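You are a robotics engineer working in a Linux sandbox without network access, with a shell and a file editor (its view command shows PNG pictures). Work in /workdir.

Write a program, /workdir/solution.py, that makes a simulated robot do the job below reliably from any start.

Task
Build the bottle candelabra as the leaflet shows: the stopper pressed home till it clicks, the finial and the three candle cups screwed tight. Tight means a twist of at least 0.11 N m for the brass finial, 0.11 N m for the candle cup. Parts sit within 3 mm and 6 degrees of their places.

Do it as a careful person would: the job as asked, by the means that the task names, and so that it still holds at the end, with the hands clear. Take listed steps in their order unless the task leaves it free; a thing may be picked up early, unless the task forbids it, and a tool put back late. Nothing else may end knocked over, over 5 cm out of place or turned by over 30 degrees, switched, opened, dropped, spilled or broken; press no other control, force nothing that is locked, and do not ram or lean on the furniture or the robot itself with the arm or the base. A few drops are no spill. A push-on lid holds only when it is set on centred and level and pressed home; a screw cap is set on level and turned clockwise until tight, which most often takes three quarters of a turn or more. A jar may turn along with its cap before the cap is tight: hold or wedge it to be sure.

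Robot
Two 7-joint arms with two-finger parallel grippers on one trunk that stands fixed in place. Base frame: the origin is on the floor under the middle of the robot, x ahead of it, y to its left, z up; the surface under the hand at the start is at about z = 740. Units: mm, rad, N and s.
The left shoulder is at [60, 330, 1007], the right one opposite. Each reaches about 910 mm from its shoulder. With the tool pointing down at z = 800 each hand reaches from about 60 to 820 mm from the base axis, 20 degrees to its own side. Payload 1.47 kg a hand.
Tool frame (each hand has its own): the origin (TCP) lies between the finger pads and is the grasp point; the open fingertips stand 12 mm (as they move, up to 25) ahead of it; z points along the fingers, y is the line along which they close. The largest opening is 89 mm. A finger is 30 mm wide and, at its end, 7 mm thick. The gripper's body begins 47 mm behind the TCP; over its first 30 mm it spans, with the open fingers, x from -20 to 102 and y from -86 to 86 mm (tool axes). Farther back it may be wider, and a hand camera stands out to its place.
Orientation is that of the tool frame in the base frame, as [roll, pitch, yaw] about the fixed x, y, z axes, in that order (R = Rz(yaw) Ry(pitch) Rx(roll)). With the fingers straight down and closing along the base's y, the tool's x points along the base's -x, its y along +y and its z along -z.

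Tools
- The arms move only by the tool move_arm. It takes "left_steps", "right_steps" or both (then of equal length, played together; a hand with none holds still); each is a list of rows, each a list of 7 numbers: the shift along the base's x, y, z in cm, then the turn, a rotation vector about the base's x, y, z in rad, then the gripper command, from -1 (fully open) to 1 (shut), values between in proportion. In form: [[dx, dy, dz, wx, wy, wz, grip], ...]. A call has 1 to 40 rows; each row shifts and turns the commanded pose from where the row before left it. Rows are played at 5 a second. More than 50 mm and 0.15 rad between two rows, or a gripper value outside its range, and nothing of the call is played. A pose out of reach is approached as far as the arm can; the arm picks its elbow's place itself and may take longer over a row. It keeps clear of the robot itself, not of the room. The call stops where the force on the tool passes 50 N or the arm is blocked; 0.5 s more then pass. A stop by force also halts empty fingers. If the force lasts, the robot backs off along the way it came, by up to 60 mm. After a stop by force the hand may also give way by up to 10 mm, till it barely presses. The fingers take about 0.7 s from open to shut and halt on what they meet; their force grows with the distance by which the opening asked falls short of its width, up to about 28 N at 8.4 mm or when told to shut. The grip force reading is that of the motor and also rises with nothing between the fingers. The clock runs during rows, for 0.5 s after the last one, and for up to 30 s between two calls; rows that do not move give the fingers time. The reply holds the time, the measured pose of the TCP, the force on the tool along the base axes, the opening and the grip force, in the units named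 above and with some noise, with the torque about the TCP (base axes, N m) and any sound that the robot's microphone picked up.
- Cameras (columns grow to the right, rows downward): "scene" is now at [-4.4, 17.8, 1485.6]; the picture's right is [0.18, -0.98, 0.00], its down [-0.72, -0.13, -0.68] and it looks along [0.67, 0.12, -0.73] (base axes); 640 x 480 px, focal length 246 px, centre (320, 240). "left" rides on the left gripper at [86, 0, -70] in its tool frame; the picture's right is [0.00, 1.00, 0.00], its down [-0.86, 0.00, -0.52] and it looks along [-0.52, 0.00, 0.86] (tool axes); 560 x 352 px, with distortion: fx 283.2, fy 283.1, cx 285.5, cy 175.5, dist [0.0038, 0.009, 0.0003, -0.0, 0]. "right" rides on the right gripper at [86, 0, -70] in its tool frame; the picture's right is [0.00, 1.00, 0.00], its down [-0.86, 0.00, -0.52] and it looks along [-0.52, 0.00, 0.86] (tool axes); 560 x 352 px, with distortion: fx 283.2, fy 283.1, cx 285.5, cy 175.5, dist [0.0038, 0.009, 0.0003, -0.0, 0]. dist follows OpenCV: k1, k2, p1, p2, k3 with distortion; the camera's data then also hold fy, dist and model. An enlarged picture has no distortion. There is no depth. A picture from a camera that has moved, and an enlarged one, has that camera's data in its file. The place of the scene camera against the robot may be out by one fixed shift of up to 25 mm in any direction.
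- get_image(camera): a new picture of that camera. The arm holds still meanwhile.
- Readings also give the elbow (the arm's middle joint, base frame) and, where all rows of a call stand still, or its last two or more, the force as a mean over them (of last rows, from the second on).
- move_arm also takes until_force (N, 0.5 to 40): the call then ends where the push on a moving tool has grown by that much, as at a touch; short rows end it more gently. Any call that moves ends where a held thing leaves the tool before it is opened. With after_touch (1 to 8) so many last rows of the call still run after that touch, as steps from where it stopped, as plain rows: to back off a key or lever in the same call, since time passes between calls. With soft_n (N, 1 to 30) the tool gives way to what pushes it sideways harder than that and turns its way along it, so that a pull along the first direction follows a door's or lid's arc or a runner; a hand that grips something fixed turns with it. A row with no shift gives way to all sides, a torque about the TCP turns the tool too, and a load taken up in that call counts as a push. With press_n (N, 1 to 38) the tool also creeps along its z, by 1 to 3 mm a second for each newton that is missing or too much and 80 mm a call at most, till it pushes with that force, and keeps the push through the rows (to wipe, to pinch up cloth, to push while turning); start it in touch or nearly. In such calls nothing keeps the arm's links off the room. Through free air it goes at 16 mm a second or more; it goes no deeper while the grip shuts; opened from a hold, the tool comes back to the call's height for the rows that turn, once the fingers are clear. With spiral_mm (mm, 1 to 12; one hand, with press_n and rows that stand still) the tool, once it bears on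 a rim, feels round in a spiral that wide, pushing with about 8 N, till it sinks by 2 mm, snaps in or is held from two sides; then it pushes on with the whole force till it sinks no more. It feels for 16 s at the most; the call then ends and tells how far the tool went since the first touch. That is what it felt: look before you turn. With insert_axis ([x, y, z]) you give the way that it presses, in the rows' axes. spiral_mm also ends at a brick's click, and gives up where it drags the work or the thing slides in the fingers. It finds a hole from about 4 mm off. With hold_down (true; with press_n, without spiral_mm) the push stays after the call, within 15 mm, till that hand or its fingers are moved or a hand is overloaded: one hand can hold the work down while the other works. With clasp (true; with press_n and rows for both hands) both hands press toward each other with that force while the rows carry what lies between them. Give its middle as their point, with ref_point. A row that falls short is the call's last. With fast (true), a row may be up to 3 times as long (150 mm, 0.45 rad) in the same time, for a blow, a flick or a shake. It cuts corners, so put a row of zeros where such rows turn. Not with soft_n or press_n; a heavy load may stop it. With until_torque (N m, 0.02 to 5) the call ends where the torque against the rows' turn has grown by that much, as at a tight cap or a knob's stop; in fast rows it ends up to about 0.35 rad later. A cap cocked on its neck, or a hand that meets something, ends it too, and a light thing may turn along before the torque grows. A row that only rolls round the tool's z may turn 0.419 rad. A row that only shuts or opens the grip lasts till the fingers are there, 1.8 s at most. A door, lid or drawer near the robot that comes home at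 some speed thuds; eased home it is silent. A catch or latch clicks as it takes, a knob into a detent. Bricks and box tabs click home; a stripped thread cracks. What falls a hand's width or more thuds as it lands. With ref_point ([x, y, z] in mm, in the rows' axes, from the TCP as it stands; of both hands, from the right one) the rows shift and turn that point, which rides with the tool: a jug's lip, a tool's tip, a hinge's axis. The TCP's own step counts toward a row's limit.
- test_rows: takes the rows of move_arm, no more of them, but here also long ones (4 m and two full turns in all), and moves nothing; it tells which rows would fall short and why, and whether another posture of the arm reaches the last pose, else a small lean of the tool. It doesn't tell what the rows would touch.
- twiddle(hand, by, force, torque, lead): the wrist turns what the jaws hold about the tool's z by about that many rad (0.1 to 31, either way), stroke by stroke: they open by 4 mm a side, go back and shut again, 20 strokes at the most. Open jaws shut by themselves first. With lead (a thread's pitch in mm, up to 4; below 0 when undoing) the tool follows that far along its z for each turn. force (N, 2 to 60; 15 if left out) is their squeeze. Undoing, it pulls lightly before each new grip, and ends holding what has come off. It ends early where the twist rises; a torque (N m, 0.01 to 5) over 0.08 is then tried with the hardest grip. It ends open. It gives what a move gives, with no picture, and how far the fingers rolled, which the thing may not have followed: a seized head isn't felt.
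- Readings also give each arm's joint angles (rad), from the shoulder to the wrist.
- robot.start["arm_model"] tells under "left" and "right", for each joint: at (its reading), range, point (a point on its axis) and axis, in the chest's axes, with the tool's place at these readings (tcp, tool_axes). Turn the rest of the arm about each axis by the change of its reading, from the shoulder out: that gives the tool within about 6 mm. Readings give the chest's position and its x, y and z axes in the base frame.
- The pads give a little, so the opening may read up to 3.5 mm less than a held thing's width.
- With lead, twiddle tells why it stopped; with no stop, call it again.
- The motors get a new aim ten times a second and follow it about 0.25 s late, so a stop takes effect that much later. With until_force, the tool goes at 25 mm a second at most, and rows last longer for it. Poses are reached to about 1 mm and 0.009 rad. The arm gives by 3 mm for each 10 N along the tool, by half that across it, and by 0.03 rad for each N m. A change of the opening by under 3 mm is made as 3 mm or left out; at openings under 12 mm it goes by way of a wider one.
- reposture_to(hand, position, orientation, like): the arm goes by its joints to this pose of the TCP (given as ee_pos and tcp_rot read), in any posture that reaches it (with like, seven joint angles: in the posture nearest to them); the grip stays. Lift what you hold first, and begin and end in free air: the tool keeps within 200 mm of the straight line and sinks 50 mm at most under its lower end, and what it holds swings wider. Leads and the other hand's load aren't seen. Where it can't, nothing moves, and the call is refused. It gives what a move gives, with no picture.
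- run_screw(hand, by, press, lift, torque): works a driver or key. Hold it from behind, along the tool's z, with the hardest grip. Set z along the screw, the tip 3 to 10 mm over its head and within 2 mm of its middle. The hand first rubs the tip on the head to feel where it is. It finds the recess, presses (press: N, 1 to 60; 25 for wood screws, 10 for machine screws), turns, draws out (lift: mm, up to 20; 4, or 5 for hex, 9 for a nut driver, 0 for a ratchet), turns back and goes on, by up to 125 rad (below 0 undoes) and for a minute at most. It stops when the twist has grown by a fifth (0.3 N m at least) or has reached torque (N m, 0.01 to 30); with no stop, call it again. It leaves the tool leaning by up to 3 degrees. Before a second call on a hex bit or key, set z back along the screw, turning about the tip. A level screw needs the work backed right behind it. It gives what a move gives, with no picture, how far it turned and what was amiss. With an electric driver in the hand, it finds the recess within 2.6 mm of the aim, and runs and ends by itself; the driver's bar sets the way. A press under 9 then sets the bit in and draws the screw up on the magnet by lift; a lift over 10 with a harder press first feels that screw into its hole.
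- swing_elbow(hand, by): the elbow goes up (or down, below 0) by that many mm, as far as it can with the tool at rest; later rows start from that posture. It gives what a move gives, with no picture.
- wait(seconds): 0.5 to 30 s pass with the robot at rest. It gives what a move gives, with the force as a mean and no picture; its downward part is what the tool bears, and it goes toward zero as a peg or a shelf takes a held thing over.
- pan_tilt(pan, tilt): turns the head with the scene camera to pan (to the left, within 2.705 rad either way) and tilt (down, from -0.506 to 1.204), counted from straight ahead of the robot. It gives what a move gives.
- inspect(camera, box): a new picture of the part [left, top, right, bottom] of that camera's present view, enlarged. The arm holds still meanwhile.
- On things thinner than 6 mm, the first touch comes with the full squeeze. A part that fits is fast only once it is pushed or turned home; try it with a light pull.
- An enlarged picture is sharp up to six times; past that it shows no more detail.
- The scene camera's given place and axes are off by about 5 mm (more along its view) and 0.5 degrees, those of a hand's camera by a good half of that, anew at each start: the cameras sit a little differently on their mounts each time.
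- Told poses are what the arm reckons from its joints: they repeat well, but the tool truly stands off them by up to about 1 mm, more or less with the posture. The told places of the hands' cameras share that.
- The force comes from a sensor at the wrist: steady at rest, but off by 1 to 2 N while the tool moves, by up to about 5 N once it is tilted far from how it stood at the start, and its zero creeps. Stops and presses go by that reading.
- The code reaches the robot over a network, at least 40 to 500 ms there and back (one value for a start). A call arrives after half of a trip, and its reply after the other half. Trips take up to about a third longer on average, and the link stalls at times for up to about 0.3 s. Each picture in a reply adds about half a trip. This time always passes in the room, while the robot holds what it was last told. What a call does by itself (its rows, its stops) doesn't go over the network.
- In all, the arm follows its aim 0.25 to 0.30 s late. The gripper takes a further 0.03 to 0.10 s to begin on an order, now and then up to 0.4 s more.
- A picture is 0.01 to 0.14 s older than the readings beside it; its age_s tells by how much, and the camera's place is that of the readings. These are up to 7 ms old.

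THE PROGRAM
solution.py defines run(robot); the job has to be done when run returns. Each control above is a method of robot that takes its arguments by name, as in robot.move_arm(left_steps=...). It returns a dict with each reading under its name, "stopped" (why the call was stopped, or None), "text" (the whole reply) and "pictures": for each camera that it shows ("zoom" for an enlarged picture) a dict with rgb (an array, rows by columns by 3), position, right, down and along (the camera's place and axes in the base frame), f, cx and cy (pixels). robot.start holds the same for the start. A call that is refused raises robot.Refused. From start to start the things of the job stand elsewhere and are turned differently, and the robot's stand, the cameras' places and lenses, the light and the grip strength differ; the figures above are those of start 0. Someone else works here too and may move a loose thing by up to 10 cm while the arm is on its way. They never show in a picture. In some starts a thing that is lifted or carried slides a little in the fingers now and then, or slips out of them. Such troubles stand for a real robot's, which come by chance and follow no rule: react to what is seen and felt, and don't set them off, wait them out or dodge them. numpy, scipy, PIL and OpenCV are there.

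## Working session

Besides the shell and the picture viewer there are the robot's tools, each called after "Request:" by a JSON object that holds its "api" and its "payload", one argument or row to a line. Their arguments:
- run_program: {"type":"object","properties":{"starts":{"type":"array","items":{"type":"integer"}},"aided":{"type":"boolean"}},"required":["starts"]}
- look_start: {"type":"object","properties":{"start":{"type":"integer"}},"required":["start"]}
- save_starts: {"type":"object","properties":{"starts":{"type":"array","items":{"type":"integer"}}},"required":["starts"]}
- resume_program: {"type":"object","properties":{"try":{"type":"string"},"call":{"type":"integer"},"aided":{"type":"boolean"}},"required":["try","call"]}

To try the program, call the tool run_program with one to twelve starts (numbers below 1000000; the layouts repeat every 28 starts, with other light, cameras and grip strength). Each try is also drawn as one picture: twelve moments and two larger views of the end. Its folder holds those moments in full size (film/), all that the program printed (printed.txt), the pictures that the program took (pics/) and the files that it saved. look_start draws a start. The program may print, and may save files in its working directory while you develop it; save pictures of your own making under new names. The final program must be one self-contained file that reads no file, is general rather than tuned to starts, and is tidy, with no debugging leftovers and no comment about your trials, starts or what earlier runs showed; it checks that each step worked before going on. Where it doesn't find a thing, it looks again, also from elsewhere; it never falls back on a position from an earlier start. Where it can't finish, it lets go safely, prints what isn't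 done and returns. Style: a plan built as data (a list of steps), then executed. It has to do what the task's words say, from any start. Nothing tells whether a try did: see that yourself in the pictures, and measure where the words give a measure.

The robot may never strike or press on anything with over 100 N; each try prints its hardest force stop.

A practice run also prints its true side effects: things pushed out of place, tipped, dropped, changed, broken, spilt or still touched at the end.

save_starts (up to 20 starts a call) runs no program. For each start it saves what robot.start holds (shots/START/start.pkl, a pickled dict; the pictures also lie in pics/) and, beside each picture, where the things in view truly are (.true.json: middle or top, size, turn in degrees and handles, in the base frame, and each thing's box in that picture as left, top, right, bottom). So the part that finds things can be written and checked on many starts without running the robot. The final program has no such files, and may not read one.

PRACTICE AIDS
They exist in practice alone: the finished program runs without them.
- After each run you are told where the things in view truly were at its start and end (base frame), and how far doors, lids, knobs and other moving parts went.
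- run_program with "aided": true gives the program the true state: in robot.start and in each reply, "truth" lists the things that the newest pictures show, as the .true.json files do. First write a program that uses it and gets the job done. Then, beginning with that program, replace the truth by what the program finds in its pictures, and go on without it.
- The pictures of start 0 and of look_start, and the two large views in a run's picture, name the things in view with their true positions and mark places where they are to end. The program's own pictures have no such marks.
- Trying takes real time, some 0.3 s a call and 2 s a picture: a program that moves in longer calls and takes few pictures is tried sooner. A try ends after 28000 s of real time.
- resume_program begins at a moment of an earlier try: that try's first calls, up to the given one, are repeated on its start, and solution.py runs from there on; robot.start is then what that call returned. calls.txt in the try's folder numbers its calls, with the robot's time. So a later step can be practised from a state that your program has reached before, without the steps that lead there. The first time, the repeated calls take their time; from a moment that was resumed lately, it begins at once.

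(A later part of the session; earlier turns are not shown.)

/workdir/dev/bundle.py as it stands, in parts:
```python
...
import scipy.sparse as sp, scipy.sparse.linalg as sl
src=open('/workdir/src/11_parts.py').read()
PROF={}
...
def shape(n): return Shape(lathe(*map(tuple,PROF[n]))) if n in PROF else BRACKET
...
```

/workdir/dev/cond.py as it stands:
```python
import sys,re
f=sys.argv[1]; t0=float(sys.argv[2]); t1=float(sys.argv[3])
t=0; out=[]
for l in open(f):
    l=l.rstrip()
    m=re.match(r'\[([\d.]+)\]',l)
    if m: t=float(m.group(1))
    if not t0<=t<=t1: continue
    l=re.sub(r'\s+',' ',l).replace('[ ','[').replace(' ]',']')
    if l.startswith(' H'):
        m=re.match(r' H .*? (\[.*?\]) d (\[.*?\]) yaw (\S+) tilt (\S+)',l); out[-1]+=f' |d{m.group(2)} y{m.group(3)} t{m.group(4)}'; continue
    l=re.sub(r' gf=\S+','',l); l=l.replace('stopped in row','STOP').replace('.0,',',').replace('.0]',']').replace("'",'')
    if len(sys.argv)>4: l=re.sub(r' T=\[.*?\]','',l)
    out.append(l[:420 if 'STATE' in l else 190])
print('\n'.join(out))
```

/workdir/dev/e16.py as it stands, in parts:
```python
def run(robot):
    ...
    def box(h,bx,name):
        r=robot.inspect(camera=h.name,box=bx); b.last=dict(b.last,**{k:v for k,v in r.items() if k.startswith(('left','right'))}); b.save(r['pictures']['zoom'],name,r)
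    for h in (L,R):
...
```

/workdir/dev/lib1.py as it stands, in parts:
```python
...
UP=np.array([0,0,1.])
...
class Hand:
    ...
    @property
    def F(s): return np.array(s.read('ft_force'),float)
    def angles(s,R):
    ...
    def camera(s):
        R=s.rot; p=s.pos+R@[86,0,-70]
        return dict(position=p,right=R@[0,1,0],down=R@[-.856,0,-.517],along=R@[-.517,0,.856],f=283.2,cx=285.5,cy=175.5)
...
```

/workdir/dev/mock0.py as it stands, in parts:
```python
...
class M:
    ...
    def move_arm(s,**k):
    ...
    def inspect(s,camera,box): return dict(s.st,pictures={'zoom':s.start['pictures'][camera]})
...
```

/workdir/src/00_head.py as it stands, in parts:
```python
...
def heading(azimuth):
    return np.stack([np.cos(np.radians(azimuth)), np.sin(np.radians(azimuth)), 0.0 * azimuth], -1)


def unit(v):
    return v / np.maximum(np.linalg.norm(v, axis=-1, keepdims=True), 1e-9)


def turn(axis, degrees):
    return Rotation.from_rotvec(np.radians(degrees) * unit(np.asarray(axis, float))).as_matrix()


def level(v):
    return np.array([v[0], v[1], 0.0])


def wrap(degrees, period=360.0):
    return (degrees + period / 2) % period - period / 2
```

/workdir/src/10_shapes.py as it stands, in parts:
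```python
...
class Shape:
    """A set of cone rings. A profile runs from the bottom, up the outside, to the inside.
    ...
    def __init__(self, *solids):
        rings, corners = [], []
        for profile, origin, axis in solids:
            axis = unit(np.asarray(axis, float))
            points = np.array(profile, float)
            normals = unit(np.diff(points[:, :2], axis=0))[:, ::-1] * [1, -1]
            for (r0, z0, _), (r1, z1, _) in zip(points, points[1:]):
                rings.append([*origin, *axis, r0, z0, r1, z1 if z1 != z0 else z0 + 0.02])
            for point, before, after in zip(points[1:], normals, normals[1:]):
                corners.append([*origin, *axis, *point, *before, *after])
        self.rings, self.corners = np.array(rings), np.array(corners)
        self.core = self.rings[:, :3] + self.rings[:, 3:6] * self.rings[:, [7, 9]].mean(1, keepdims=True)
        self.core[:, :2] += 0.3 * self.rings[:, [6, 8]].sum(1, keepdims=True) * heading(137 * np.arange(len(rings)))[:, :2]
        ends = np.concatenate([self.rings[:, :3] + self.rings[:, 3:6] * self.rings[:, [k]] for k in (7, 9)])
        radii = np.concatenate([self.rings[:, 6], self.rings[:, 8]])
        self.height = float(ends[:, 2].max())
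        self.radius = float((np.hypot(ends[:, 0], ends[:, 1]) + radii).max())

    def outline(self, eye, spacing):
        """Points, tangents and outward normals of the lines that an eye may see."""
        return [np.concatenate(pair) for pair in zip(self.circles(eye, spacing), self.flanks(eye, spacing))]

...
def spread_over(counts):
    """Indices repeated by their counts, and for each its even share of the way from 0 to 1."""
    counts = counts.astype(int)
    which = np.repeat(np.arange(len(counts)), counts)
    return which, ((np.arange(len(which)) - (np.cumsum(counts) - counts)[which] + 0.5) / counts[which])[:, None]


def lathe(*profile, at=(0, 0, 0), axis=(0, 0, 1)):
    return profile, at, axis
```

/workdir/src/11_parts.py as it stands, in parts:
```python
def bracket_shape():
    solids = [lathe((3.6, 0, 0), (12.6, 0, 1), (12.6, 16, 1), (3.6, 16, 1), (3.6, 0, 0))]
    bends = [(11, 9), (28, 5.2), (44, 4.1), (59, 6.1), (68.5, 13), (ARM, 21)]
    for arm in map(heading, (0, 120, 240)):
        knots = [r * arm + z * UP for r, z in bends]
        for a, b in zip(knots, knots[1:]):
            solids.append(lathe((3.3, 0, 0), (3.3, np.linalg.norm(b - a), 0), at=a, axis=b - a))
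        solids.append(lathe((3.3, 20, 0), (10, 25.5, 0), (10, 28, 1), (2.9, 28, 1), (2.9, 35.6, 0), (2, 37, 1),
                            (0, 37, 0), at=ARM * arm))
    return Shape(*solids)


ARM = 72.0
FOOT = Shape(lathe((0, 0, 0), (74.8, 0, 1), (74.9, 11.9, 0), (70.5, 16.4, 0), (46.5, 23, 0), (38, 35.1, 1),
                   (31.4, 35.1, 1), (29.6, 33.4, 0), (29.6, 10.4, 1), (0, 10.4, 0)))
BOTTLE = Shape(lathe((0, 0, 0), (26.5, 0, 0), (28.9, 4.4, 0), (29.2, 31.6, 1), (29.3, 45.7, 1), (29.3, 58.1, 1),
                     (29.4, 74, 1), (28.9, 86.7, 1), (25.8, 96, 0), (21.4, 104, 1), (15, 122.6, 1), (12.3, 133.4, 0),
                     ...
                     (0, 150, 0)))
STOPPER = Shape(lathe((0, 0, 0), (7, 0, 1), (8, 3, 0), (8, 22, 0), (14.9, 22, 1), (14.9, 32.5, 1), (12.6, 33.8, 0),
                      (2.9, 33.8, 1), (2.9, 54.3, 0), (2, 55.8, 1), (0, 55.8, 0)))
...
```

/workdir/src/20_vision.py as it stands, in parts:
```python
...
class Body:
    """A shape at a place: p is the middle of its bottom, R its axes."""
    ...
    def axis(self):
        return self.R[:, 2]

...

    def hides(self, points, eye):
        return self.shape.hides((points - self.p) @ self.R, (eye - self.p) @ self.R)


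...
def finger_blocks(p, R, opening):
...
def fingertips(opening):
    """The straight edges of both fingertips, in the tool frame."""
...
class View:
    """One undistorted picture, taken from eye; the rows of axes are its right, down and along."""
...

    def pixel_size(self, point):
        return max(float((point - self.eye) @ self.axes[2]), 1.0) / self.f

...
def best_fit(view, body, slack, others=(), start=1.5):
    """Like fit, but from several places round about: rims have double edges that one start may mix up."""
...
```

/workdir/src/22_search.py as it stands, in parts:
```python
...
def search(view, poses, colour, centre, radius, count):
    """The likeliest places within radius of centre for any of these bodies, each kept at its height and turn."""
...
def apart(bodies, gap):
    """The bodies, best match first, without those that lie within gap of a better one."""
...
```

```bash
cd /workdir && grep -n "STATE pans" -A 32 runs/020_start3/printed.txt | cut -c1-175 | sed 's/  */ /g'; ls runs/020_start3/film; grep -n "az=-6.\.. t=[67]" runs/0*/printed.txt | cut -d: -f1 | sort | uniq -c
```

```text
243: STATE pans [('bottle', [686.0, 70.0, 834.0], 0), ('bracket', [703.0, 66.0, 939.0], 0), ('pan', [756.0, 55.0, 955.0], 0), ('candle', [725.0, -80.0, 784.0], 0), ('pan', [6
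244-[278.1] to l p=[520.6 289.2 999.8] e=[ 0.6 -0.8 -0.2] az=-60.0 t=70.2 F=[1. 0.5 1.9] T=[0.21, 0.12, -0.12] w=88.9 gf=0.0 
245-[279.9] to l p=[623.3 177.8 860.3] e=[-0.2 -0.5 0.3] az=-60.1 t=70.2 F=[0.6 0.7 1.4] T=[0.16, 0.08, -0.09] w=88.9 gf=0.1 
246-[282.0] to l p=[684.5 71.9 825. ] e=[-0.1 -0.5 -1. ] az=-60.0 t=70.1 F=[0.5 0.6 1.4] T=[0.15, 0.07, -0.09] w=88.9 gf=0.1 
247-[283.8] grip l p=[684.2 72.3 826. ] e=[-0.4 -0.1 -0. ] az=-59.9 t=70.1 F=[0.5 0.4 1.5] T=[0.17, 0.07, -0.06] w=57.8 gf=27.2 
248-[284.8] to r p=[ 642. -78.3 1040.8] e=[ 0.4 -0.2 0.8] az=30.1 t=42.2 F=[0.2 0.7 0.1] T=[-0.08, -0.01, 0.0] w=50.5 gf=0.1 
249-[287.2] to r p=[642.9 -78.6 842.9] e=[ 1.3 -0.5 1.6] az=30.2 t=42.3 F=[ 0.1 -0.1 0. ] T=[-0.01, 0.01, 0.07] w=50.5 gf=0.1 
250- look cup0_pre0 ([647.0, -75.0, 765.0], 0.0, 0)
251-[288.4] to r p=[642.9 -78.2 804.9] e=[ 1.3 -0.1 1.6] az=30.2 t=42.3 F=[-0.1 -0.2 0. ] T=[0.01, -0.03, 0.07] w=50.5 gf=0.0 
252-[290.4] to r p=[642.6 -78.2 791.9] e=[ 1. -0.1 0.6] az=30.2 t=42.3 F=[ 0.2 0.2 -0.2] T=[-0.02, 0.01, 0.06] w=50.5 gf=0.1 
253-[291.6] grip r p=[642.6 -78.1 792. ] e=[1. 0. 0.7] az=30.1 t=42.3 F=[ 0.1 0.3 -0.1] T=[0.01, 0.01, 0.07] w=25.8 gf=27.9 
254- H candle cup [647.0, -75.0, 765.0] d [ 4.4 3.1 -27. ] yaw 0.0 tilt 0 [749.0, 782.0]
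255-[293.0] by r p=[641.9 -78.7 816.6] e=[ 0.3 -0.6 0.3] az=30.1 t=42.2 F=[-0.1 -0.1 -0.7] T=[0.01, -0.02, 0.06] w=25.8 gf=27.6 
256- H candle cup [647.0, -76.0, 790.0] d [ 5.1 2.7 -26.6] yaw 0.0 tilt 0 [773.0, 806.0]
257-[294.8] to r p=[ 641.9 -78.6 1030.6] e=[ 0.3 -0.5 0.6] az=30.1 t=42.2 F=[ 0. -0.1 -0.7] T=[0.0, -0.03, 0.06] w=25.8 gf=27.3 
258- H candle cup [647.0, -76.0, 1004.0] d [ 5.1 2.6 -26.6] yaw 0.0 tilt 0 [988.0, 1021.0]
259-[296.0] to r p=[ 717.6 12.3 1011.7] e=[ 1.2 -0.9 0.8] az=30.1 t=42.3 F=[ 0.6 -0.5 -0.4] T=[0.03, 0.06, 0.13] w=25.8 gf=27.2 
260- H candle cup [723.0, 15.0, 985.0] d [ 5.4 2.7 -26.7] yaw 0.0 tilt 0 [969.0, 1002.0]
261-[297.0] to r p=[ 743.1 28.2 1011.8] e=[0.7 0. 0.9] az=30.1 t=42.3 F=[ 0. -0.1 -0.4] T=[0.01, -0.01, 0.07] w=25.8 gf=27.9 
262- H candle cup [748.0, 31.0, 985.0] d [ 4.9 2.8 -26.8] yaw 0.0 tilt 0 [969.0, 1002.0]
263-[297.8] to r p=[ 742.7 28.2 1009.7] e=[0.3 0. 0.8] az=30.1 t=42.3 F=[-0.1 -0.1 -0.5] T=[0.0, -0.02, 0.06] w=25.8 gf=27.5 
264- H candle cup [748.0, 31.0, 983.0] d [ 5.3 2.8 -26.7] yaw 0.0 tilt 0 [967.0, 1000.0]
265- off [-4.4 -3.2 42.9] -> [-5.3 -2.8 42.7] tilt 0
266-[298.8] to r p=[ 742.8 28.3 1004.8] e=[ 0.4 0.1 -0.1] az=30.1 t=42.3 F=[ 0. 0. -0.3] T=[-0.02, 0.02, 0.07] w=25.8 gf=28.0 
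267- H candle cup [748.0, 31.0, 978.0] d [ 5.2 2.7 -26.8] yaw 0.0 tilt 0 [962.0, 995.0]
268-[300.5] r p=[ 745.8 26.3 1005.8] e=[0.3 0.2 0.9] az=70.1 t=42.1 F=[ 0. -0.1 -0.6] T=[0.02, 0.02, 0.08] w=25.8 gf=27.7 
269- H candle cup [748.0, 32.0, 979.0] d [ 2.2 5.7 -26.8] yaw 40.0 tilt 0 [963.0, 996.0]
270-[302.1] to r p=[746. 26.9 998.7] e=[0.5 0.8 0.8] az=70.1 t=42.2 F=[-0.2 0.6 -0.7] T=[0.0, 0.04, 0.08] w=25.8 gf=27.4 
271- H candle cup [748.0, 32.0, 972.0] d [ 2. 5.1 -26.7] yaw 40.0 tilt 0 [955.0, 988.0]
272-[302.9] by r p=[745.6 26.3 998.3] e=[0.1 0.2 1.4] az=70.0 t=42.3 F=[-0.2 0.6 0.9] T=[0.06, 0.12, 0.07] w=25.8 gf=27.7 
273- H candle cup [748.0, 32.0, 972.0] d [ 2.4 5.7 -26.3] yaw 40.0 tilt 0 [955.0, 988.0]
274-[303.7] by r p=[745.6 26.1 998.1] e=[ 0.1 -0. 2.2] az=69.9 t=42.4 F=[0. 0.4 2.8] T=[0.12, 0.18, 0.07] w=25.8 gf=27.7 
275- H candle cup [748.0, 31.0, 971.0] d [ 2.4 4.9 -27.1] yaw 40.0 tilt 0 [955.0, 988.0]
00_0s.png
01_33s.png
02_77s.png
03_115s.png
04_163s.png
05_256s.png
06_355s.png
07_546s.png
08_639s.png
09_748s.png
10_922s.png
11_1066s.png
      5 runs/020_start3/printed.txt
      5 runs/020_start4/printed.txt
```

View /workdir/runs/020_start3/film.png

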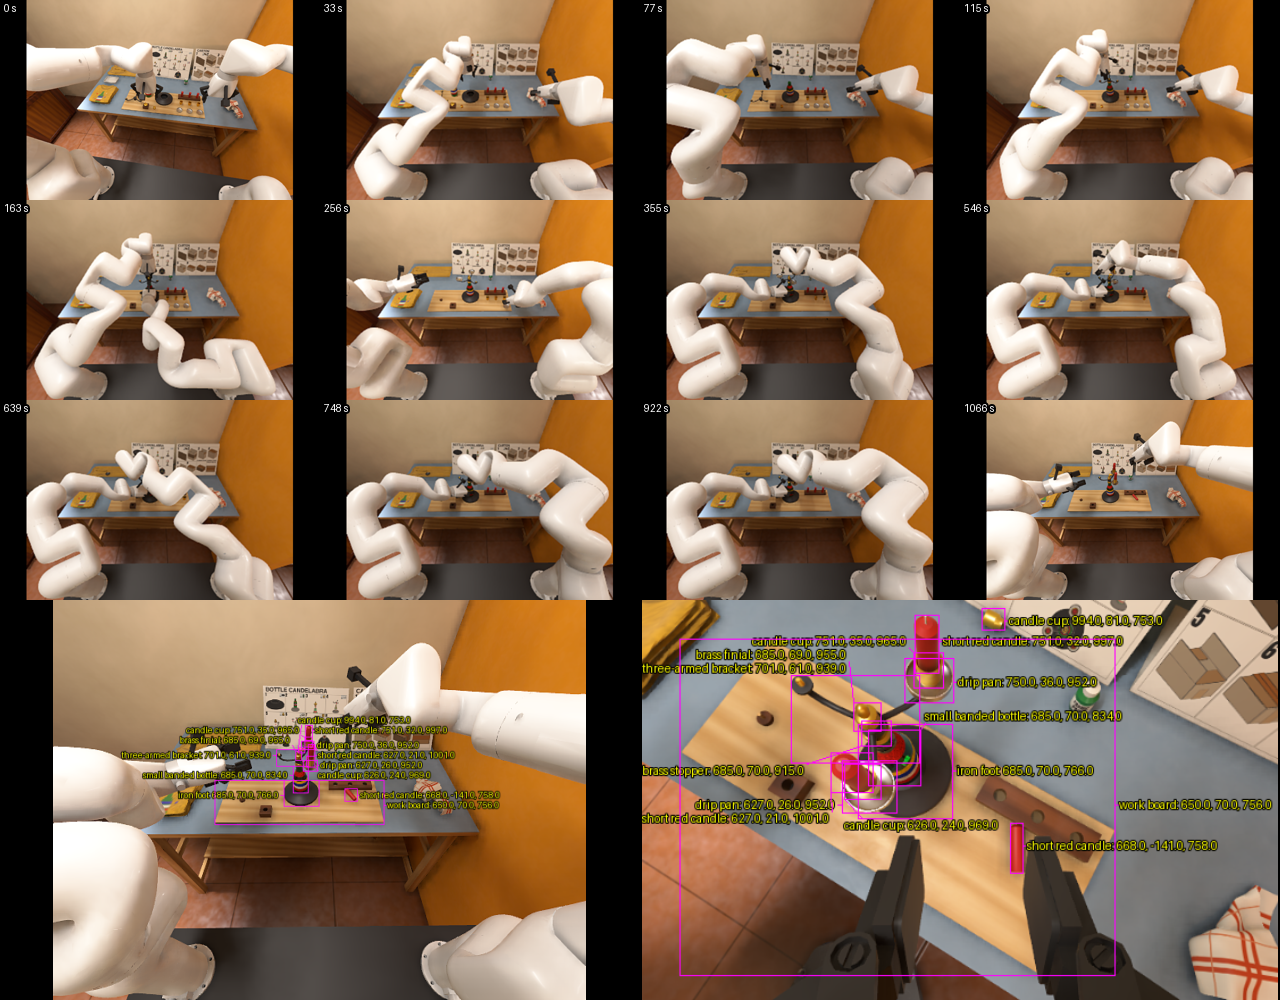

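```bash
cd /workdir && for r in 020_start2 020_start3 020_start4; do echo $r; grep "STATE" runs/$r/printed.txt | sed -E "s/.*STATE ([a-z]+).*\('bracket', (\[[^]]*\]), ([0-9]+)\).*/\1 \2 \3/" | cut -c1-80; done; for r in 012 013 014 015 016; do echo $r; grep -i "bracket" runs/${r}_start1/printed.txt | tail -3 | cut -c1-150; done; cat dev/e12.py; python3 dev/cond.py runs/020_start4/printed.txt 178 200 | cut -c1-150
```

```text
020_start2
bottle [663.0, 315.0, 775.0] 0
stopper [663.0, 315.0, 775.0] 0
bracket [703.0, 70.0, 939.0] 0
finial [701.0, 63.0, 939.0] 0
pans [701.0, 63.0, 939.0] 0
cups [701.0, 60.0, 938.0] 6
end [702.0, 62.0, 938.0] 6
020_start3
bottle [663.0, 315.0, 775.0] 0
stopper [663.0, 315.0, 775.0] 0
bracket [703.0, 71.0, 939.0] 0
finial [703.0, 66.0, 939.0] 0
pans [703.0, 66.0, 939.0] 0
cups [701.0, 60.0, 939.0] 6
end [701.0, 61.0, 939.0] 6
020_start4
bottle [663.0, 315.0, 775.0] 0
stopper [663.0, 315.0, 775.0] 0
bracket [703.0, 71.0, 939.0] 0
finial [702.0, 71.0, 939.0] 0
pans [703.0, 70.0, 939.0] 0
cups [712.0, 42.0, 939.0] 7
lost [701.0, 59.0, 939.0] 0
end [701.0, 59.0, 939.0] 0
012
   T three-armed bracket [671.0, 56.0, 939.0] yaw 135.0 tilt 1 [919.0, 960.0] 
   T three-armed bracket [666.0, 68.0, 939.0] yaw 94.0 tilt 0 [919.0, 959.0] 
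   T three-armed bracket [663.0, 73.0, 939.0] yaw 80.0 tilt 1 [918.0, 960.0] 
013
014
   T three-armed bracket [703.0, 68.0, 939.0] yaw -91.0 tilt 0 [920.0, 958.0]
   T three-armed bracket [703.0, 68.0, 939.0] yaw -91.0 tilt 0 [920.0, 958.0]
   T three-armed bracket [703.0, 68.0, 939.0] yaw -91.0 tilt 0 [920.0, 958.0]
015
   T three-armed bracket [703.0, 67.0, 939.0] yaw -91.0 tilt 0 [920.0, 958.0]
   T three-armed bracket [703.0, 67.0, 939.0] yaw -91.0 tilt 0 [920.0, 958.0]
   T three-armed bracket [703.0, 68.0, 939.0] yaw -91.0 tilt 0 [920.0, 958.0]
016
   T three-armed bracket [703.0, 68.0, 939.0] yaw -92.0 tilt 0 [920.0, 958.0]
   T three-armed bracket [704.0, 68.0, 939.0] yaw -92.0 tilt 0 [919.0, 958.0]
   T three-armed bracket [704.0, 68.0, 939.0] yaw -92.0 tilt 0 [920.0, 958.0]
def run(robot):
    b=Bot(robot); L,R=b.L,b.R
    A=np.array([757,67.3])
    R.p=np.array([755.1,61.4,999.8]); R.az,R.tilt=70,42; R.R=ori(70,42)
    L.by(-60*hdir(-60)+UP*20)
    def watch(n,P,half=30): return b.zoom(L,P,half,n)
    for k in range(4):
        R.by(-UP*1.,step=1)
        if R.F[2]>1.2: break
    b.truth(['cup','bracket'],near=900)
    g0=1-2*40/89
    for k in range(32):
        ok=R.play(R.arc(A,-10,-80/360),'stroke',until_torque=.07)
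        if k<3 or not ok: b.truth(['cup','bracket'],near=900)
        if not ok: break
        R.grip(38)
        R.play(R.arc(A,70),'back')
        R.grip(0)
    watch('cup2',[*A,965])
    if R.az<40:
        R.grip(38); R.play(R.arc(A,70),'back'); R.grip(0)
    for k in range(12):
        R.play(R.arc(A,R.az-4,0,turn=2),'tight')
    b.truth(['cup','bracket'],near=900)
    R.grip(45); R.by(UP*50); watch('cup3',[*A,965])
    az,T=30,42
    R.to([700,-80,1050],az,T)
    p=corner([725,-80],784,az,T,19)
    R.to(p+UP*60); R.to(p,step=20); off=R.pos[:2]-[725,-80]; z0=R.pos[2]-749
    R.grip(0); R.by(UP*30,step=10); R.by(UP*220)
    t=b.truth(['cup'],near=900)[0]; A=np.array(t['centre'][:2])
    R.to([*(A+off),z0+1000]); R.to([*(A+off),z0+990],step=10)
    b.truth(['cup','candle'],near=900); watch('can0',[*A,990],40); b.zoom(R,[*A,1010],30,'can0r')
    for k in range(11):
        R.by(-UP*3,step=1)
        if R.F[2]>6: break
    b.truth(['cup','candle','bracket'],near=900); watch('can1',[*A,990],40)
    R.grip(40); R.by(UP*50)
    b.truth(['cup','candle','bracket'],near=900); watch('can2',[*A,990],45)
[179.9] to l p=[501.8 329.2 1019.9] e=[1.8 -0.8 -0.1] az=-60.0 t=0.3 F=[-0.8 0.3 0.4] T=[-0.04, -0.12, 0.01] w=40.4
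 STATE finial [(bottle, [684, 70, 834], 0), (bracket, [702, 71, 939], 0), (pan, [575, -65, 754], 0), (candle, [725, -80, 784], 0), (pan, [575, -143, 7
[181] to r p=[570.9 -67.2 998.9] e=[0.3 0.4 -1.1] az=30.2 t=42.5 F=[-1.1 0.5 -0.2] T=[-0.05, -0.13, -0.06] w=69.6
[182.6] to r p=[570.6 -66.2 827.4] e=[0. 1.4 -0.1] az=30.1 t=42.6 F=[-0.2 0.5 -0.5] T=[-0.05, -0.07, -0.01] w=69.6
 look pan0_pre0 ([575, -65, 754], 0, 0)
[183.6] to r p=[571.1 -66.5 789.7] e=[0.5 1.1 0.2] az=30.1 t=42.6 F=[-0.5 0.1 -0.2] T=[0, -0.09, 0] w=69.6
[184.7] to r p=[570.6 -66.9 777.2] e=[0. 0.7 -0.3] az=30.1 t=42.5 F=[-0.4 0.4 -0.3] T=[-0.04, -0.07, 0] w=69.6
[186.4] grip r p=[570.7 -67.1 777.3] e=[0.1 0.5 -0.2] az=30.1 t=42.6 F=[-0.4 0.2 -0.2] T=[-0.02, -0.07, 0.01] w=47.2 |d[4.3 3.1 -22.3] y1.0 t0
[187.8] by r p=[570.6 -67.3 801.7] e=[0. 0.3 -0.8] az=30.1 t=42.5 F=[-0.6 0.3 -0.5] T=[-0.03, -0.1, -0.02] w=47.2 |d[3.4 3.3 -22.7] y1.0 t0
[189.6] to r p=[570. -66.7 1029.8] e=[-0.6 0.9 -0.2] az=30.1 t=42.5 F=[-0.2 0.5 -0.6] T=[-0.05, -0.06, -0.01] w=47.2 |d[4. 2.7 -22.8] y1.0 t0
[193.3] to l p=[646.3 263.7 1049.8] e=[0.8 1.3 0.] az=-60.2 t=89.9 F=[-2.3 -1.6 3.6] T=[0.48, 0.26, 0.43] w=40.4
[194.9] to r p=[721.2 51.9 1000.4] e=[-0.1 0.3 -0.8] az=30.1 t=42.6 F=[0.1 0.8 -0.1] T=[-0.08, 0, -0.03] w=47.2 |d[3.8 3.1 -22.4] y1.0 t0
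[195.9] to r p=[751.3 69.9 1002.6] e=[-0.3 0.8 1.4] az=30.0 t=42.7 F=[0.1 0.4 0.5] T=[-0.08, 0.04, 0.02] w=47.2 |d[3.7 3.1 -22.6] y1.0 t0
[196.7] to r p=[751.4 70.1 993.5] e=[-0.2 1. -0.7] az=30.1 t=42.6 F=[-0.7 0.4 -0.5] T=[-0.04, -0.12, -0.03] w=47.2 |d[4.6 2.9 -22.5] y1.0 t0
 off [-4.4 -1.9 28.2] -> [-4.6 -2.9 28.5] tilt 0
[197.6] to r p=[751.5 69.9 988.8] e=[-0.1 0.8 -1.4] az=30.2 t=42.5 F=[-0.3 0.4 -0.2] T=[-0.05, -0.04, 0] w=47.2 |d[4.5 3.1 -22.8] y1.0 t0
[199.6] to r p=[751.3 70.4 979.8] e=[-0.3 1.3 1.6] az=30.1 t=42.7 F=[-0.2 0.8 2.8] T=[-0.09, -0.07, -0.04] w=47.2 |d[4.7 3.6 -22.8] y1.0 t0
```

```bash
cd /workdir && python3 - <<'E'
import re
p='src/10_shapes.py'; s=open(p).read()
old=s[s.index("        ends = np.concatenate([self.rings[:, :3]"):s.index("    def outline(")]
new='''        which, share = spread_over(np.abs(self.rings[:, 9] - self.rings[:, 7]) / 8)
        which = np.r_[which, np.tile(np.arange(len(rings)), 2)]
        share = np.r_[share[:, 0], np.repeat([0, 1], len(rings))][:, None]
        r, z = np.split((1 - share) * self.rings[which, 6:8] + share * self.rings[which, 8:], 2, axis=1)
        self.hoops = np.unique(np.c_[self.rings[which, :3] + z * self.rings[which, 3:6], self.rings[which, 3:6], r], axis=0)
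        self.height = float(self.hoops[:, 2].max())
        self.radius = float((np.hypot(*self.hoops[:, :2].T) + self.hoops[:, 6]).max())

'''
s=s.replace(old,new); open(p,'w').write(s)
p='src/11_parts.py'; s=open(p).read()
s=s.replace("(0, 0, 0), (7, 0, 1), (8, 3, 0), (8, 22, 0), (14.9, 22, 1)","(0, 0, 0), (6.6, 0, 1), (8.2, 3, 0), (8.2, 22, 0), (14.9, 22, 1)")
s=s.replace('''        solids.append(lathe((3.3, 20, 0), (10, 25.5, 0), (10, 28, 1), (2.9, 28, 1), (2.9, 35.6, 0), (2, 37, 1),
                            (0, 37, 0), at=ARM * arm))''','''        solids.append(lathe(*STUD_PROFILE, at=ARM * arm))''')
s=s.replace('''ARM = 72.0
''','''ARM = 72.0
STUD_PROFILE = (3.3, 20, 0), (10, 25.5, 0), (10, 28, 1), (2.9, 28, 1), (2.9, 35.6, 0), (2, 37, 1), (0, 37, 0)
STUD = Shape(lathe(*STUD_PROFILE))
''')
open(p,'w').write(s)
p='src/20_vision.py'; s=open(p).read()
s=s.replace('''    def hides(self, points, eye):
        return self.shape.hides((points - self.p) @ self.R, (eye - self.p) @ self.R)
''','''    def out_of(self, p, R):
        """The body, given in the frame (p, R), in the frame that p and R are given in."""
        return replace(self, p=p + R @ self.p, R=R @ self.R)

    def within(self, p, R):
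        return self.out_of(-p @ R, R.T)

    def discs(self):
        """Rows of x, y, radius, bottom and top that together cover the body."""
        centres, axes, radii = np.split(self.shape.hoops, [3, 6], axis=1)
        centres = self.p + centres @ self.R.T
        rise = radii[:, 0] * np.sqrt(np.maximum(1 - (axes @ self.R[2]) ** 2, 0))
        return np.c_[centres[:, :2], radii, centres[:, 2] - rise, centres[:, 2] + rise]

    @property
    def lowest(self):
        return float(self.discs()[:, 3].min())

    def resting_on(self, height):
        return self.shifted((height - self.lowest) * UP)

    def hides(self, points, eye):
        return self.shape.hides((points - self.p) @ self.R, (eye - self.p) @ self.R)
''')
open(p,'w').write(s)
E
cat > src/30_hands.py <<'E'


# ---------------------------------------------------------------- the hands

SHOULDERS = {"left": np.array([60.0, 330.0, 1007.0]), "right": np.array([60.0, -330.0, 1007.0])}
AZIMUTH_RANGES = {"left": (-180, 120), "right": (-120, 180)}
WRIST_BACK, WRIST_REACH = 247.0, 710.0
WIDE_OPEN, SHUT = 89.0, 0.0
ROW_SHIFT, ROW_TURN, CALL_ROWS = 40.0, 7.8, 40
CAMERA_PLACE = np.array([86.0, 0.0, -70.0])
CAMERA_AXES = unit(np.array([[0, 1, 0], [-0.856, 0, -0.517], [-0.517, 0, 0.856]]))
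PICTURE_SIZE = np.array([560.0, 352.0])
FOCAL_LENGTH = 283.0
FINGERTIP_BOX = [90, 130, 480, 352]
HAND_BLOCKS = [((-20, -86, -77), (20, 86, -47)), ((20, -25, -100), (110, 25, -50)), ((-42, -42, -240), (42, 42, -85))]


class Mishap(Exception):
    """A step did not go as it should; it may be tried again."""


@dataclass(frozen=True)
class Pose:
    """A tool pose with level jaws: the camera's side faces azimuth, and the fingers swing that way by tilt."""
    p: np.ndarray
    azimuth: float
    tilt: float

    @property
    def R(self):
        return turn(UP, self.azimuth) @ turn([0, -1, 0], self.tilt) @ np.diag([1.0, -1.0, -1.0])

    def shifted(self, shift):
        return replace(self, p=self.p + shift)

    def no_lower_than(self, height):
        return self.shifted(max(height - self.p[2], 0) * UP)

    def swung_to(self, azimuth, about):
        return Pose(about + turn(UP, azimuth - self.azimuth) @ (self.p - about), azimuth, self.tilt)


def line(start, end, row_shift=ROW_SHIFT):
    """The poses, one for each row, that lead straight from start to end."""
    swing, tip = end.azimuth - start.azimuth, end.tilt - start.tilt
    count = int(np.ceil(max(np.linalg.norm(end.p - start.p) / row_shift, np.hypot(swing, tip) / ROW_TURN)))
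    return [Pose(start.p + k * (end.p - start.p), start.azimuth + k * swing, start.tilt + k * tip)
            for k in np.arange(1, count + 1) / max(count, 1)]


def helix(start, azimuth, about, pitch=0.0):
    """The poses that swing start round the upright through about, as a screw of that pitch would."""
    count = int(np.ceil(abs(azimuth - start.azimuth) / ROW_TURN))
    return [start.swung_to(a, about).shifted(pitch * (a - start.azimuth) / 360 * UP)
            for a in np.linspace(start.azimuth, azimuth, count + 1)[1:]]


def hand_points(opening):
    """Points all over a hand, in the tool frame."""
    fingers = [(block.low, block.high, 8) for block in finger_blocks(np.zeros(3), np.eye(3), opening)]
    points = []
    for low, high, spacing in fingers + [(*block, 22) for block in HAND_BLOCKS]:
        ticks = [np.linspace(a, b, int((b - a) / spacing) + 2) for a, b in zip(low, high)]
        grid = np.stack(np.meshgrid(*ticks), -1).reshape(-1, 3)
        points.append(grid[((grid == low) | (grid == high)).sum(1) >= 2])
    return np.concatenate(points)


class Hand:
    """One arm with its gripper and camera. held is the body that it carries, in the tool frame."""

    def __init__(self, robot, readings, side):
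        self.robot, self.readings, self.side = robot, readings, side
        self.camera = CAMERA_PLACE, CAMERA_AXES
        self.opening, self.held, self.way_out = WIDE_OPEN, None, None
        self.aim = Pose(np.zeros(3), np.mean(AZIMUTH_RANGES[side]), 0.0)
        self.sync()

    def read(self, name):
        return np.array(self.readings[f"{self.side}_{name}"], float)

    @property
    def frame(self):
        return self.read("ee_pos"), Rotation.from_euler("xyz", self.read("tcp_rot")).as_matrix()

    @property
    def width(self):
        return float(self.read("width"))

    @property
    def push(self):
        """The upward force on the tool."""
        return float(self.read("ft_force")[2])

    @property
    def load(self):
        return self.held.out_of(*self.frame)

    @property
    def heard(self):
        return " ".join(row for row in self.readings["text"].splitlines() if row.startswith("heard"))

    def twist(self, about):
        """The torque against a clockwise turn round the upright through about."""
        return float((self.read("torque") + np.cross(self.frame[0] - about, self.read("ft_force")) / 1000)[2])

    def bearing(self, point):
        return float(np.degrees(np.arctan2(*(point - SHOULDERS[self.side])[1::-1])))

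    def reaches(self, pose):
        low, high = AZIMUTH_RANGES[self.side]
        wrist = pose.p - WRIST_BACK * pose.R[:, 2]
        return low <= pose.azimuth <= high and np.linalg.norm(wrist - SHOULDERS[self.side]) <= WRIST_REACH

    def sync(self):
        """Takes the measured pose as the one that further rows start from."""
        p, R = self.sent = self.frame
        azimuth = self.aim.azimuth + wrap(np.degrees(np.arctan2(R[0, 1], -R[1, 1])) - self.aim.azimuth)
        self.aim = Pose(p, azimuth, np.degrees(np.arctan2(R[2, 0], -R[2, 2])))

    def row_for(self, item):
        """The row to a pose, or to an opening. Rows are played rounded, so each makes up for the last one's rest."""
        shift, twist = np.zeros(3), np.zeros(3)
        if isinstance(item, Pose):
            p, R = self.sent
            shift = np.round((item.p - p) / 10, 2)
            twist = np.round(Rotation.from_matrix(item.R @ R.T).as_rotvec(), 3)
            self.aim, self.sent = item, (p + 10 * shift, Rotation.from_rotvec(twist).as_matrix() @ R)
        else:
            self.opening = item
        return [float(x) for x in (*shift, *twist, 1 - 2 * self.opening / WIDE_OPEN)]

    def play(self, items, **guard):
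        """Plays poses and openings in turn; tells whether the guard (until_force, until_torque) ended them."""
        for first in range(0, len(items), CALL_ROWS):
            rows = [self.row_for(item) for item in items[first:first + CALL_ROWS]]
            try:
                self.readings.update(self.robot.move_arm(**{f"{self.side}_steps": rows}, **guard))
            except self.robot.Refused as refusal:
                self.sync()
                raise Mishap(f"a move was refused: {refusal}") from refusal
            stopped, missed = self.readings["stopped"], np.linalg.norm(self.frame[0] - self.aim.p)
            if stopped or (missed > 4 and np.linalg.norm(self.read("ft_force")) < 6):
                self.sync()
            if self.held and self.width < 3:
                self.held = None
                raise Mishap("the part slipped out of the fingers")
            if stopped and guard:
                return True
            if stopped or missed > 35:
                raise Mishap(f"the {self.side} hand did not get there: {stopped or 'out of reach'}")
        return False

    def move(self, pose, row_shift=ROW_SHIFT, **guard):
        return self.play(line(self.aim, pose, row_shift), **guard)

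    def lift(self, height, row_shift=ROW_SHIFT, **guard):
        return self.move(self.aim.shifted(height * UP), row_shift, **guard)

    def settle(self, pose):
        """Moves till the measured pose is the one asked: the joints stick a little."""
        self.move(pose)
        for _ in range(3):
            self.sync()
            if np.linalg.norm(level(pose.p - self.aim.p)) < 0.3 and abs(pose.p[2] - self.aim.p[2]) < 0.7:
                return
            self.move(pose)
        self.sync()

    def descend(self, pose, row_shift, force):
        """Goes down to pose unless something bears against the tool; tells how far short it ended."""
        while self.move(pose, row_shift, until_force=force):
            before = self.aim.p[2]
            if self.move(pose, row_shift / 2, until_force=force) and before - self.aim.p[2] < 1.5:
                break
        return self.frame[0][2] - pose.p[2]

    def open(self, opening):
        self.held = None
        self.play([opening])

    def view(self, box, with_fingers=True):
        self.readings.update(self.robot.inspect(camera=self.side, box=[float(x) for x in box]))
        p, R = self.frame
        screens = finger_blocks(p, R, self.width) if with_fingers else ()
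        return View(self.readings["pictures"]["zoom"], p + R @ self.camera[0], self.camera[1] @ R.T, screens)

    def look_at(self, body, margin):
        """An enlarged view that holds the body and so much round it."""
        p, R = self.frame
        hoops = body.shape.hoops
        local = ((body.p + hoops[:, :3] @ body.R.T - p) @ R - self.camera[0]) @ self.camera[1].T
        scale = FOCAL_LENGTH / np.maximum(local[:, 2:], 20)
        pixels, radii = PICTURE_SIZE / 2 + scale * local[:, :2], scale * (hoops[:, 6:] + margin)
        low, high = np.clip([(pixels - radii).min(0), (pixels + radii).max(0)], 0, PICTURE_SIZE)
        half = PICTURE_SIZE / 2 * np.clip(((high - low + 16) / PICTURE_SIZE).max(), 1 / 6, 1)
        centre = np.clip((low + high) / 2, half, PICTURE_SIZE - half)
        return self.view([*(centre - half), *(centre + half)])

    def calibrate(self):
        """Finds how the camera truly sits on the hand, from where it sees the open fingertips."""
        self.open(WIDE_OPEN)
        view = self.view(FINGERTIP_BOX, with_fingers=False)
        tips = best_fit(view, Body(fingertips(self.width), *self.frame), (3, 3, 0.3, 0.3), start=5)
        if tips.match < 0.8:
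            raise Mishap(f"the {self.side} camera does not see its fingertips")
        self.camera = (view.eye - tips.p) @ tips.R, view.axes @ tips.R

    def discs(self, pose, opening):
        """Like Body.discs, for the hand and its load at that pose."""
        points = pose.p + hand_points(opening) @ pose.R.T
        discs = np.c_[points[:, :2], np.zeros(len(points)), points[:, 2], points[:, 2]]
        return np.r_[discs, self.held.out_of(pose.p, pose.R).discs()] if self.held else discs

    def pose_with_load_at(self, point, azimuth):
        """The pose at which the load stands upright with the middle of its bottom at point."""
        pose = Pose(point, azimuth, np.degrees(np.arctan2(self.held.axis[0], -self.held.axis[2])))
        return pose.shifted(-pose.R @ self.held.p)
E
grep -rh "left the tool\|push\b.*grew\|stopped in row" runs/02[01]*/printed.txt runs/01[0-9]*/printed.txt | sed -E 's/.*(stopped in row.*)/\1/' | cut -c1-230 | sed -E 's/[0-9]+/N/g' | sort | uniq -c | sort -rn | head; head -5 runs/020_start3/calls.txt | cut -c1-200; ls runs/020_start3/pics | head -5
```

```text
      4 stopped in row N (left hand): the torque grew by the amount asked; the commanded 
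      1 stopped in row N (right hand): the torque grew by the amount asked; the commande 
      1 stopped in row N (left hand): the torque grew by the amount asked; the commande 
      1 stopped in row N (left hand): the held thing left the tool; the commanded pose i 
      1 stopped in row N (left hand): the force on the tool changed by as much as was asked; the c 
1 5.5 s move_arm
2 10.9 s move_arm
3 12.0 s pan_tilt
4 13.4 s move_arm
5 13.4 s get_image
000_left.json
000_left.png
000_right.json
000_right.png
000_scene.json
```

```bash
cd /workdir && sed -i 's/^@dataclass$/@dataclass(eq=False)/' src/20_vision.py && sed -i 's/^@dataclass(frozen=True)$/@dataclass(eq=False)/' src/30_hands.py && cat > src/40_kit.py <<'E'


# ---------------------------------------------------------------- the kit

@dataclass(eq=False)
class Kind:
    """How a part looks and how it is handled."""
    name: str
    colour: tuple           # least and most hue, saturation and value
    side: str               # the hand that fits it
    width: float            # between the pads
    grip: float             # height of the fingertips over its bottom
    leans: tuple            # the leans in which it may lie after a fall
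    swing: float = -37.0    # the hand's azimuth, counted from the shoulder's bearing
    tilt: float = 0.0
    before: float = 0.0     # how far before its axis it is gripped
    raised: float = 0.0     # how high its holder keeps it over the board


@dataclass(eq=False)
class Place:
    """Where a part belongs, in the frame of the part that takes it."""
    shape: Shape
    on: str
    seat: float             # the height of its bottom in the end
    play: float = 0.0       # how much higher it rests before it is pressed or screwed home
    aside: tuple = (0.0, 0.0)


IRON = (-180, 0, 0), (180, 0.6, 0.42)
BRASS = (26, 0.62, 0.15), (62, 1, 1)
RED = (-15, 0.5, 0.1), (14, 1, 1)
TIN = (-180, 0, 0.3), (180, 0.7, 1)
GAUDY = (-180, 0.3, 0), (180, 1, 1)
KINDS = {
    FOOT: Kind("foot", IRON, "left", 150, 0, ()),
    BOTTLE: Kind("bottle", GAUDY, "left", 26.9, 132, (90,)),
    STOPPER: Kind("stopper", BRASS, "left", 29.6, 24.5, (70, 90, 119), raised=2.4),
    BRACKET: Kind("bracket", IRON, "left", 6.7, -1.5, (180,), before=34, raised=8.4),
    FINIAL: Kind("finial", BRASS, "left", 21.5, 4.0, (90,)),
    PAN: Kind("pan", TIN, "right", 47.2, 2.7, (180,), swing=0, tilt=42),
    CUP: Kind("cup", BRASS, "right", 25.5, 14.4, (88, 180), swing=35, tilt=42),
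    CANDLE: Kind("candle", RED, "right", 18.7, 35, (90,), swing=0, tilt=42),
}
ARMS = 1, 2, 3
PLACES = {
    "bottle": Place(BOTTLE, "foot", 10.4),
    "stopper": Place(STOPPER, "bottle", 128, play=1.5),
    "bracket": Place(BRACKET, "stopper", 33.8),
    "finial": Place(FINIAL, "stopper", 49.8, play=6),
    **{f"stud {n}": Place(STUD, "bracket", 0, aside=ARM * heading(120 * (n - 1))[:2]) for n in ARMS},
    **{f"pan {n}": Place(PAN, f"stud {n}", 28) for n in ARMS},
    **{f"cup {n}": Place(CUP, f"stud {n}", 30.2, play=6.5) for n in ARMS},
    **{f"candle {n}": Place(CANDLE, f"cup {n}", 13.6) for n in ARMS},
}
BOARD_TOP = 748.6
FLANGE_TOP = 33.8
PITCH = 1.0
E
cat > src/50_bench.py <<'E'


# ---------------------------------------------------------------- the bench: what is where, and moving about in it

RESTS = {"left": Pose(np.array([420.0, 440.0, 1040.0]), 0, 42), "right": Pose(np.array([420.0, -340.0, 1040.0]), 0, 42)}
LOOKOUTS = [
    {"left": Pose(np.array([485.0, 230.0, 1030.0]), 0, 42), "right": Pose(np.array([485.0, -130.0, 1030.0]), 0, 42)},
    {"left": Pose(np.array([620.0, 360.0, 1030.0]), -25, 50), "right": Pose(np.array([620.0, -240.0, 1030.0]), 25, 50)},
    {"left": Pose(np.array([380.0, 260.0, 1000.0]), 0, 42), "right": Pose(np.array([380.0, -160.0, 1000.0]), 0, 42)},
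]
LOOKOUT_BOXES = [0, 0, 340, 214], [220, 0, 560, 214]
LIKELY, SURE = 0.5, 0.72
LOOSE_SLACK, FITTED_SLACK, HELD_SLACK = (5, 1, 1, 5), (3, 0.7, 1.5, 3), (2, 2, 3, 3)
FALLEN_SLACK = 5, 6, 8, 10
CLEARANCE, HOLDER_CLEARANCE = 10.0, 45.0


def resting_poses(shape, leans):
    """The shape on the board with each of these leans, in all the turns that look different."""
    poses = []
    for lean in leans:
        yaws = range(0, 120, 6) if shape is BRACKET else range(0, 360, 15) if lean % 180 else [0]
        for yaw in yaws:
            body = Body(shape, np.zeros(3), turn(UP, yaw) @ turn([0, 1, 0], lean))
            poses.append(body.resting_on(BOARD_TOP + (0 if lean else KINDS[shape].raised)))
    return poses


class Bench:
    """The two hands and what they know: the loose parts, and the candelabra as far as it is built."""

    def __init__(self, robot):
        readings = dict(robot.start)
        self.hands = {side: Hand(robot, readings, side) for side in SHOULDERS}
        self.loose, self.mistaken, self.built = [], [], []
        self.anchors = {}

    def other(self, hand):
        return next(other for other in self.hands.values() if other is not hand)

    def body(self, name):
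        """Where that part of the candelabra is, or is to be."""
        if name in self.anchors:
            return self.anchors[name]
        place = PLACES[name]
        base = self.body(place.on)
        return Body(place.shape, np.array([*place.aside, place.seat])).out_of(base.p, base.R)

    def anchor(self, name, seen):
        """Reckons the parts on top of this one from where it was seen."""
        height = self.body(name).p[2] if name in PLACES else BOARD_TOP
        yaw = wrap(seen.yaw, 120) if seen.shape is BRACKET else 0
        self.anchors[name] = Body(seen.shape, level(seen.middle) + height * UP, turn(UP, yaw))

    def bodies(self, but=None):
        """All that is known to be on the bench, except what stands where but does."""
        known = [self.body(name) for name in self.built] + self.loose
        return [body for body in known if not (but and body.shape is but.shape and distance(body, but) < 15)]

    def wanted(self, shape):
        """How many parts of that shape must still lie about."""
        return sum(place.shape is shape for name, place in PLACES.items() if name not in self.built)

    # -- seeing

    def locate(self, hand, guess, slack, reach=4.0):
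        """The body as the hand's camera sees it within about reach of the guess; None if it isn't there."""
        others = [body for body in self.bodies(but=guess) if distance(body, guess) < 170]
        if guess.shape is STUD:
            others = [body for body in others if body.shape is not BRACKET]
        if hand.held and hand.held.shape is not guess.shape:
            others.append(hand.load)
        body = best_fit(hand.look_at(guess, reach + 2), guess, slack, others, reach)
        return body if body.match >= SURE else None

    def sightings(self, views, shape, leans):
        """What looks like that shape, with one of these leans, in the views."""
        found, poses = [], resting_poses(shape, leans)
        slack = FALLEN_SLACK if any(leans) else LOOSE_SLACK
        for view in views:
            centre = view.ground_point(BOARD_TOP)
            for guess in search(view, poses, KINDS[shape].colour, centre, 330, self.wanted(shape) + 2):
                found.append(best_fit(view, guess, slack, start=max(3.0, shape.radius / 15)))
        return [body for body in found if body.match >= LIKELY and
                not any(body.shape is wrong.shape and distance(body, wrong) < 8 for wrong in self.mistaken)]

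    def look_round(self, lookouts):
        views = []
        for side, hand in self.hands.items():
            self.park(self.other(hand))
            self.travel(hand, lookouts[side], WIDE_OPEN)
            views += [hand.view(box) for box in LOOKOUT_BOXES]
        return views

    def survey(self):
        """Finds the foot and the loose parts; while any is missing or doubtful, from further lookouts too."""
        found = []
        for lookouts in LOOKOUTS:
            views = self.look_round(lookouts)
            if not self.built:
                feet = apart(self.sightings(views, FOOT, [0]), 0)
                if not feet:
                    continue
                self.anchor("foot", feet[0])
                self.built.append("foot")
            for view in views:
                view.screens += [self.body(name) for name in self.built]
            for fallen in (False, True):
                for shape in self.doubtful(found):
                    found += self.sightings(views, shape, KINDS[shape].leans if fallen else [0])
            self.loose = self.likeliest(found)
            if not self.doubtful(found, LIKELY):
                return
        if not self.built:
            raise Mishap("the foot is not to be seen")

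    def likeliest(self, sightings):
        """Of the sightings, the best for each spot, and of each shape as many as are wanted."""
        best = apart(sightings, 20)
        return [body for shape in KINDS for body in [b for b in best if b.shape is shape][:self.wanted(shape)]]

    def doubtful(self, sightings, match=SURE):
        sure = [body.shape for body in self.likeliest(sightings) if body.match >= match]
        return [shape for shape in KINDS if sure.count(shape) < self.wanted(shape)]

    # -- moving

    def headroom(self, hand, pose, opening, clearance, but=None):
        """The least height at which the tool, otherwise posed like this, is so far clear of all that is known."""
        own = hand.discs(pose, opening)
        height = -np.inf
        for body in self.bodies(but):
            if np.linalg.norm(level(body.p - pose.p)) < 360:
                discs = body.discs()
                gaps = np.linalg.norm(own[:, None, :2] - discs[:, :2], axis=2) - own[:, None, 2] - discs[:, 2]
                height = max(height, np.where(gaps < clearance, discs[:, 4] - own[:, None, 3], -np.inf).max())
        return pose.p[2] + height + clearance

    def travel(self, hand, goal, opening=None):
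        """Goes up as far as needed, across and down to goal. The opening is taken once the hand is up."""
        start = hand.aim
        path = [start, *line(start, goal, 12)]
        widest = max(hand.opening, opening or 0) if not hand.held else hand.width
        needs = [max(self.headroom(hand, pose, widest, CLEARANCE),
                     pose.p[2] + BOARD_TOP + HOLDER_CLEARANCE - hand.discs(pose, widest)[:, 3].min()) for pose in path]
        height = min(start.p[2], goal.p[2])
        while (np.linspace(max(start.p[2], height), max(goal.p[2], height), len(path)) < needs).any():
            height += 2
        up, over = start.no_lower_than(height), goal.no_lower_than(height)
        items = line(start, up, 25) + [up] * (up.p[2] > start.p[2])
        items += [opening] * (opening not in (None, hand.opening))
        items += line(up, over) + [over] * (over.p[2] > goal.p[2]) + line(over, goal, 25)
        hand.play(items + [goal])

    def park(self, hand):
        """Takes the empty hand out of the other one's way."""
        if hand.way_out:
            hand.open(WIDE_OPEN)
            hand.move(hand.aim.shifted(hand.way_out(hand.aim)), 20)
            hand.way_out = None
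        if np.linalg.norm(hand.aim.p - RESTS[hand.side].p) > 10:
            self.travel(hand, RESTS[hand.side])
E
python3 - <<'E'
p='/workdir/src/20_vision.py'; s=open(p).read()
s=s.replace('''    def pixel_size(self, point):''','''    def ground_point(self, height):
        """Where the ray through the middle of the picture comes down to that height."""
        ray = np.r_[(np.array(self.rgb.shape[1::-1]) / 2 - self.centre) / self.f, 1] @ self.axes
        return self.eye + ray * (height - self.eye[2]) / ray[2]

    def pixel_size(self, point):''')
s=s.replace('''@dataclass(eq=False)
class Block:''','''def distance(body, other):
    return float(np.linalg.norm(body.middle - other.middle))


@dataclass(eq=False)
class Block:''')
open(p,'w').write(s)
E
```

```text
(no output)
```

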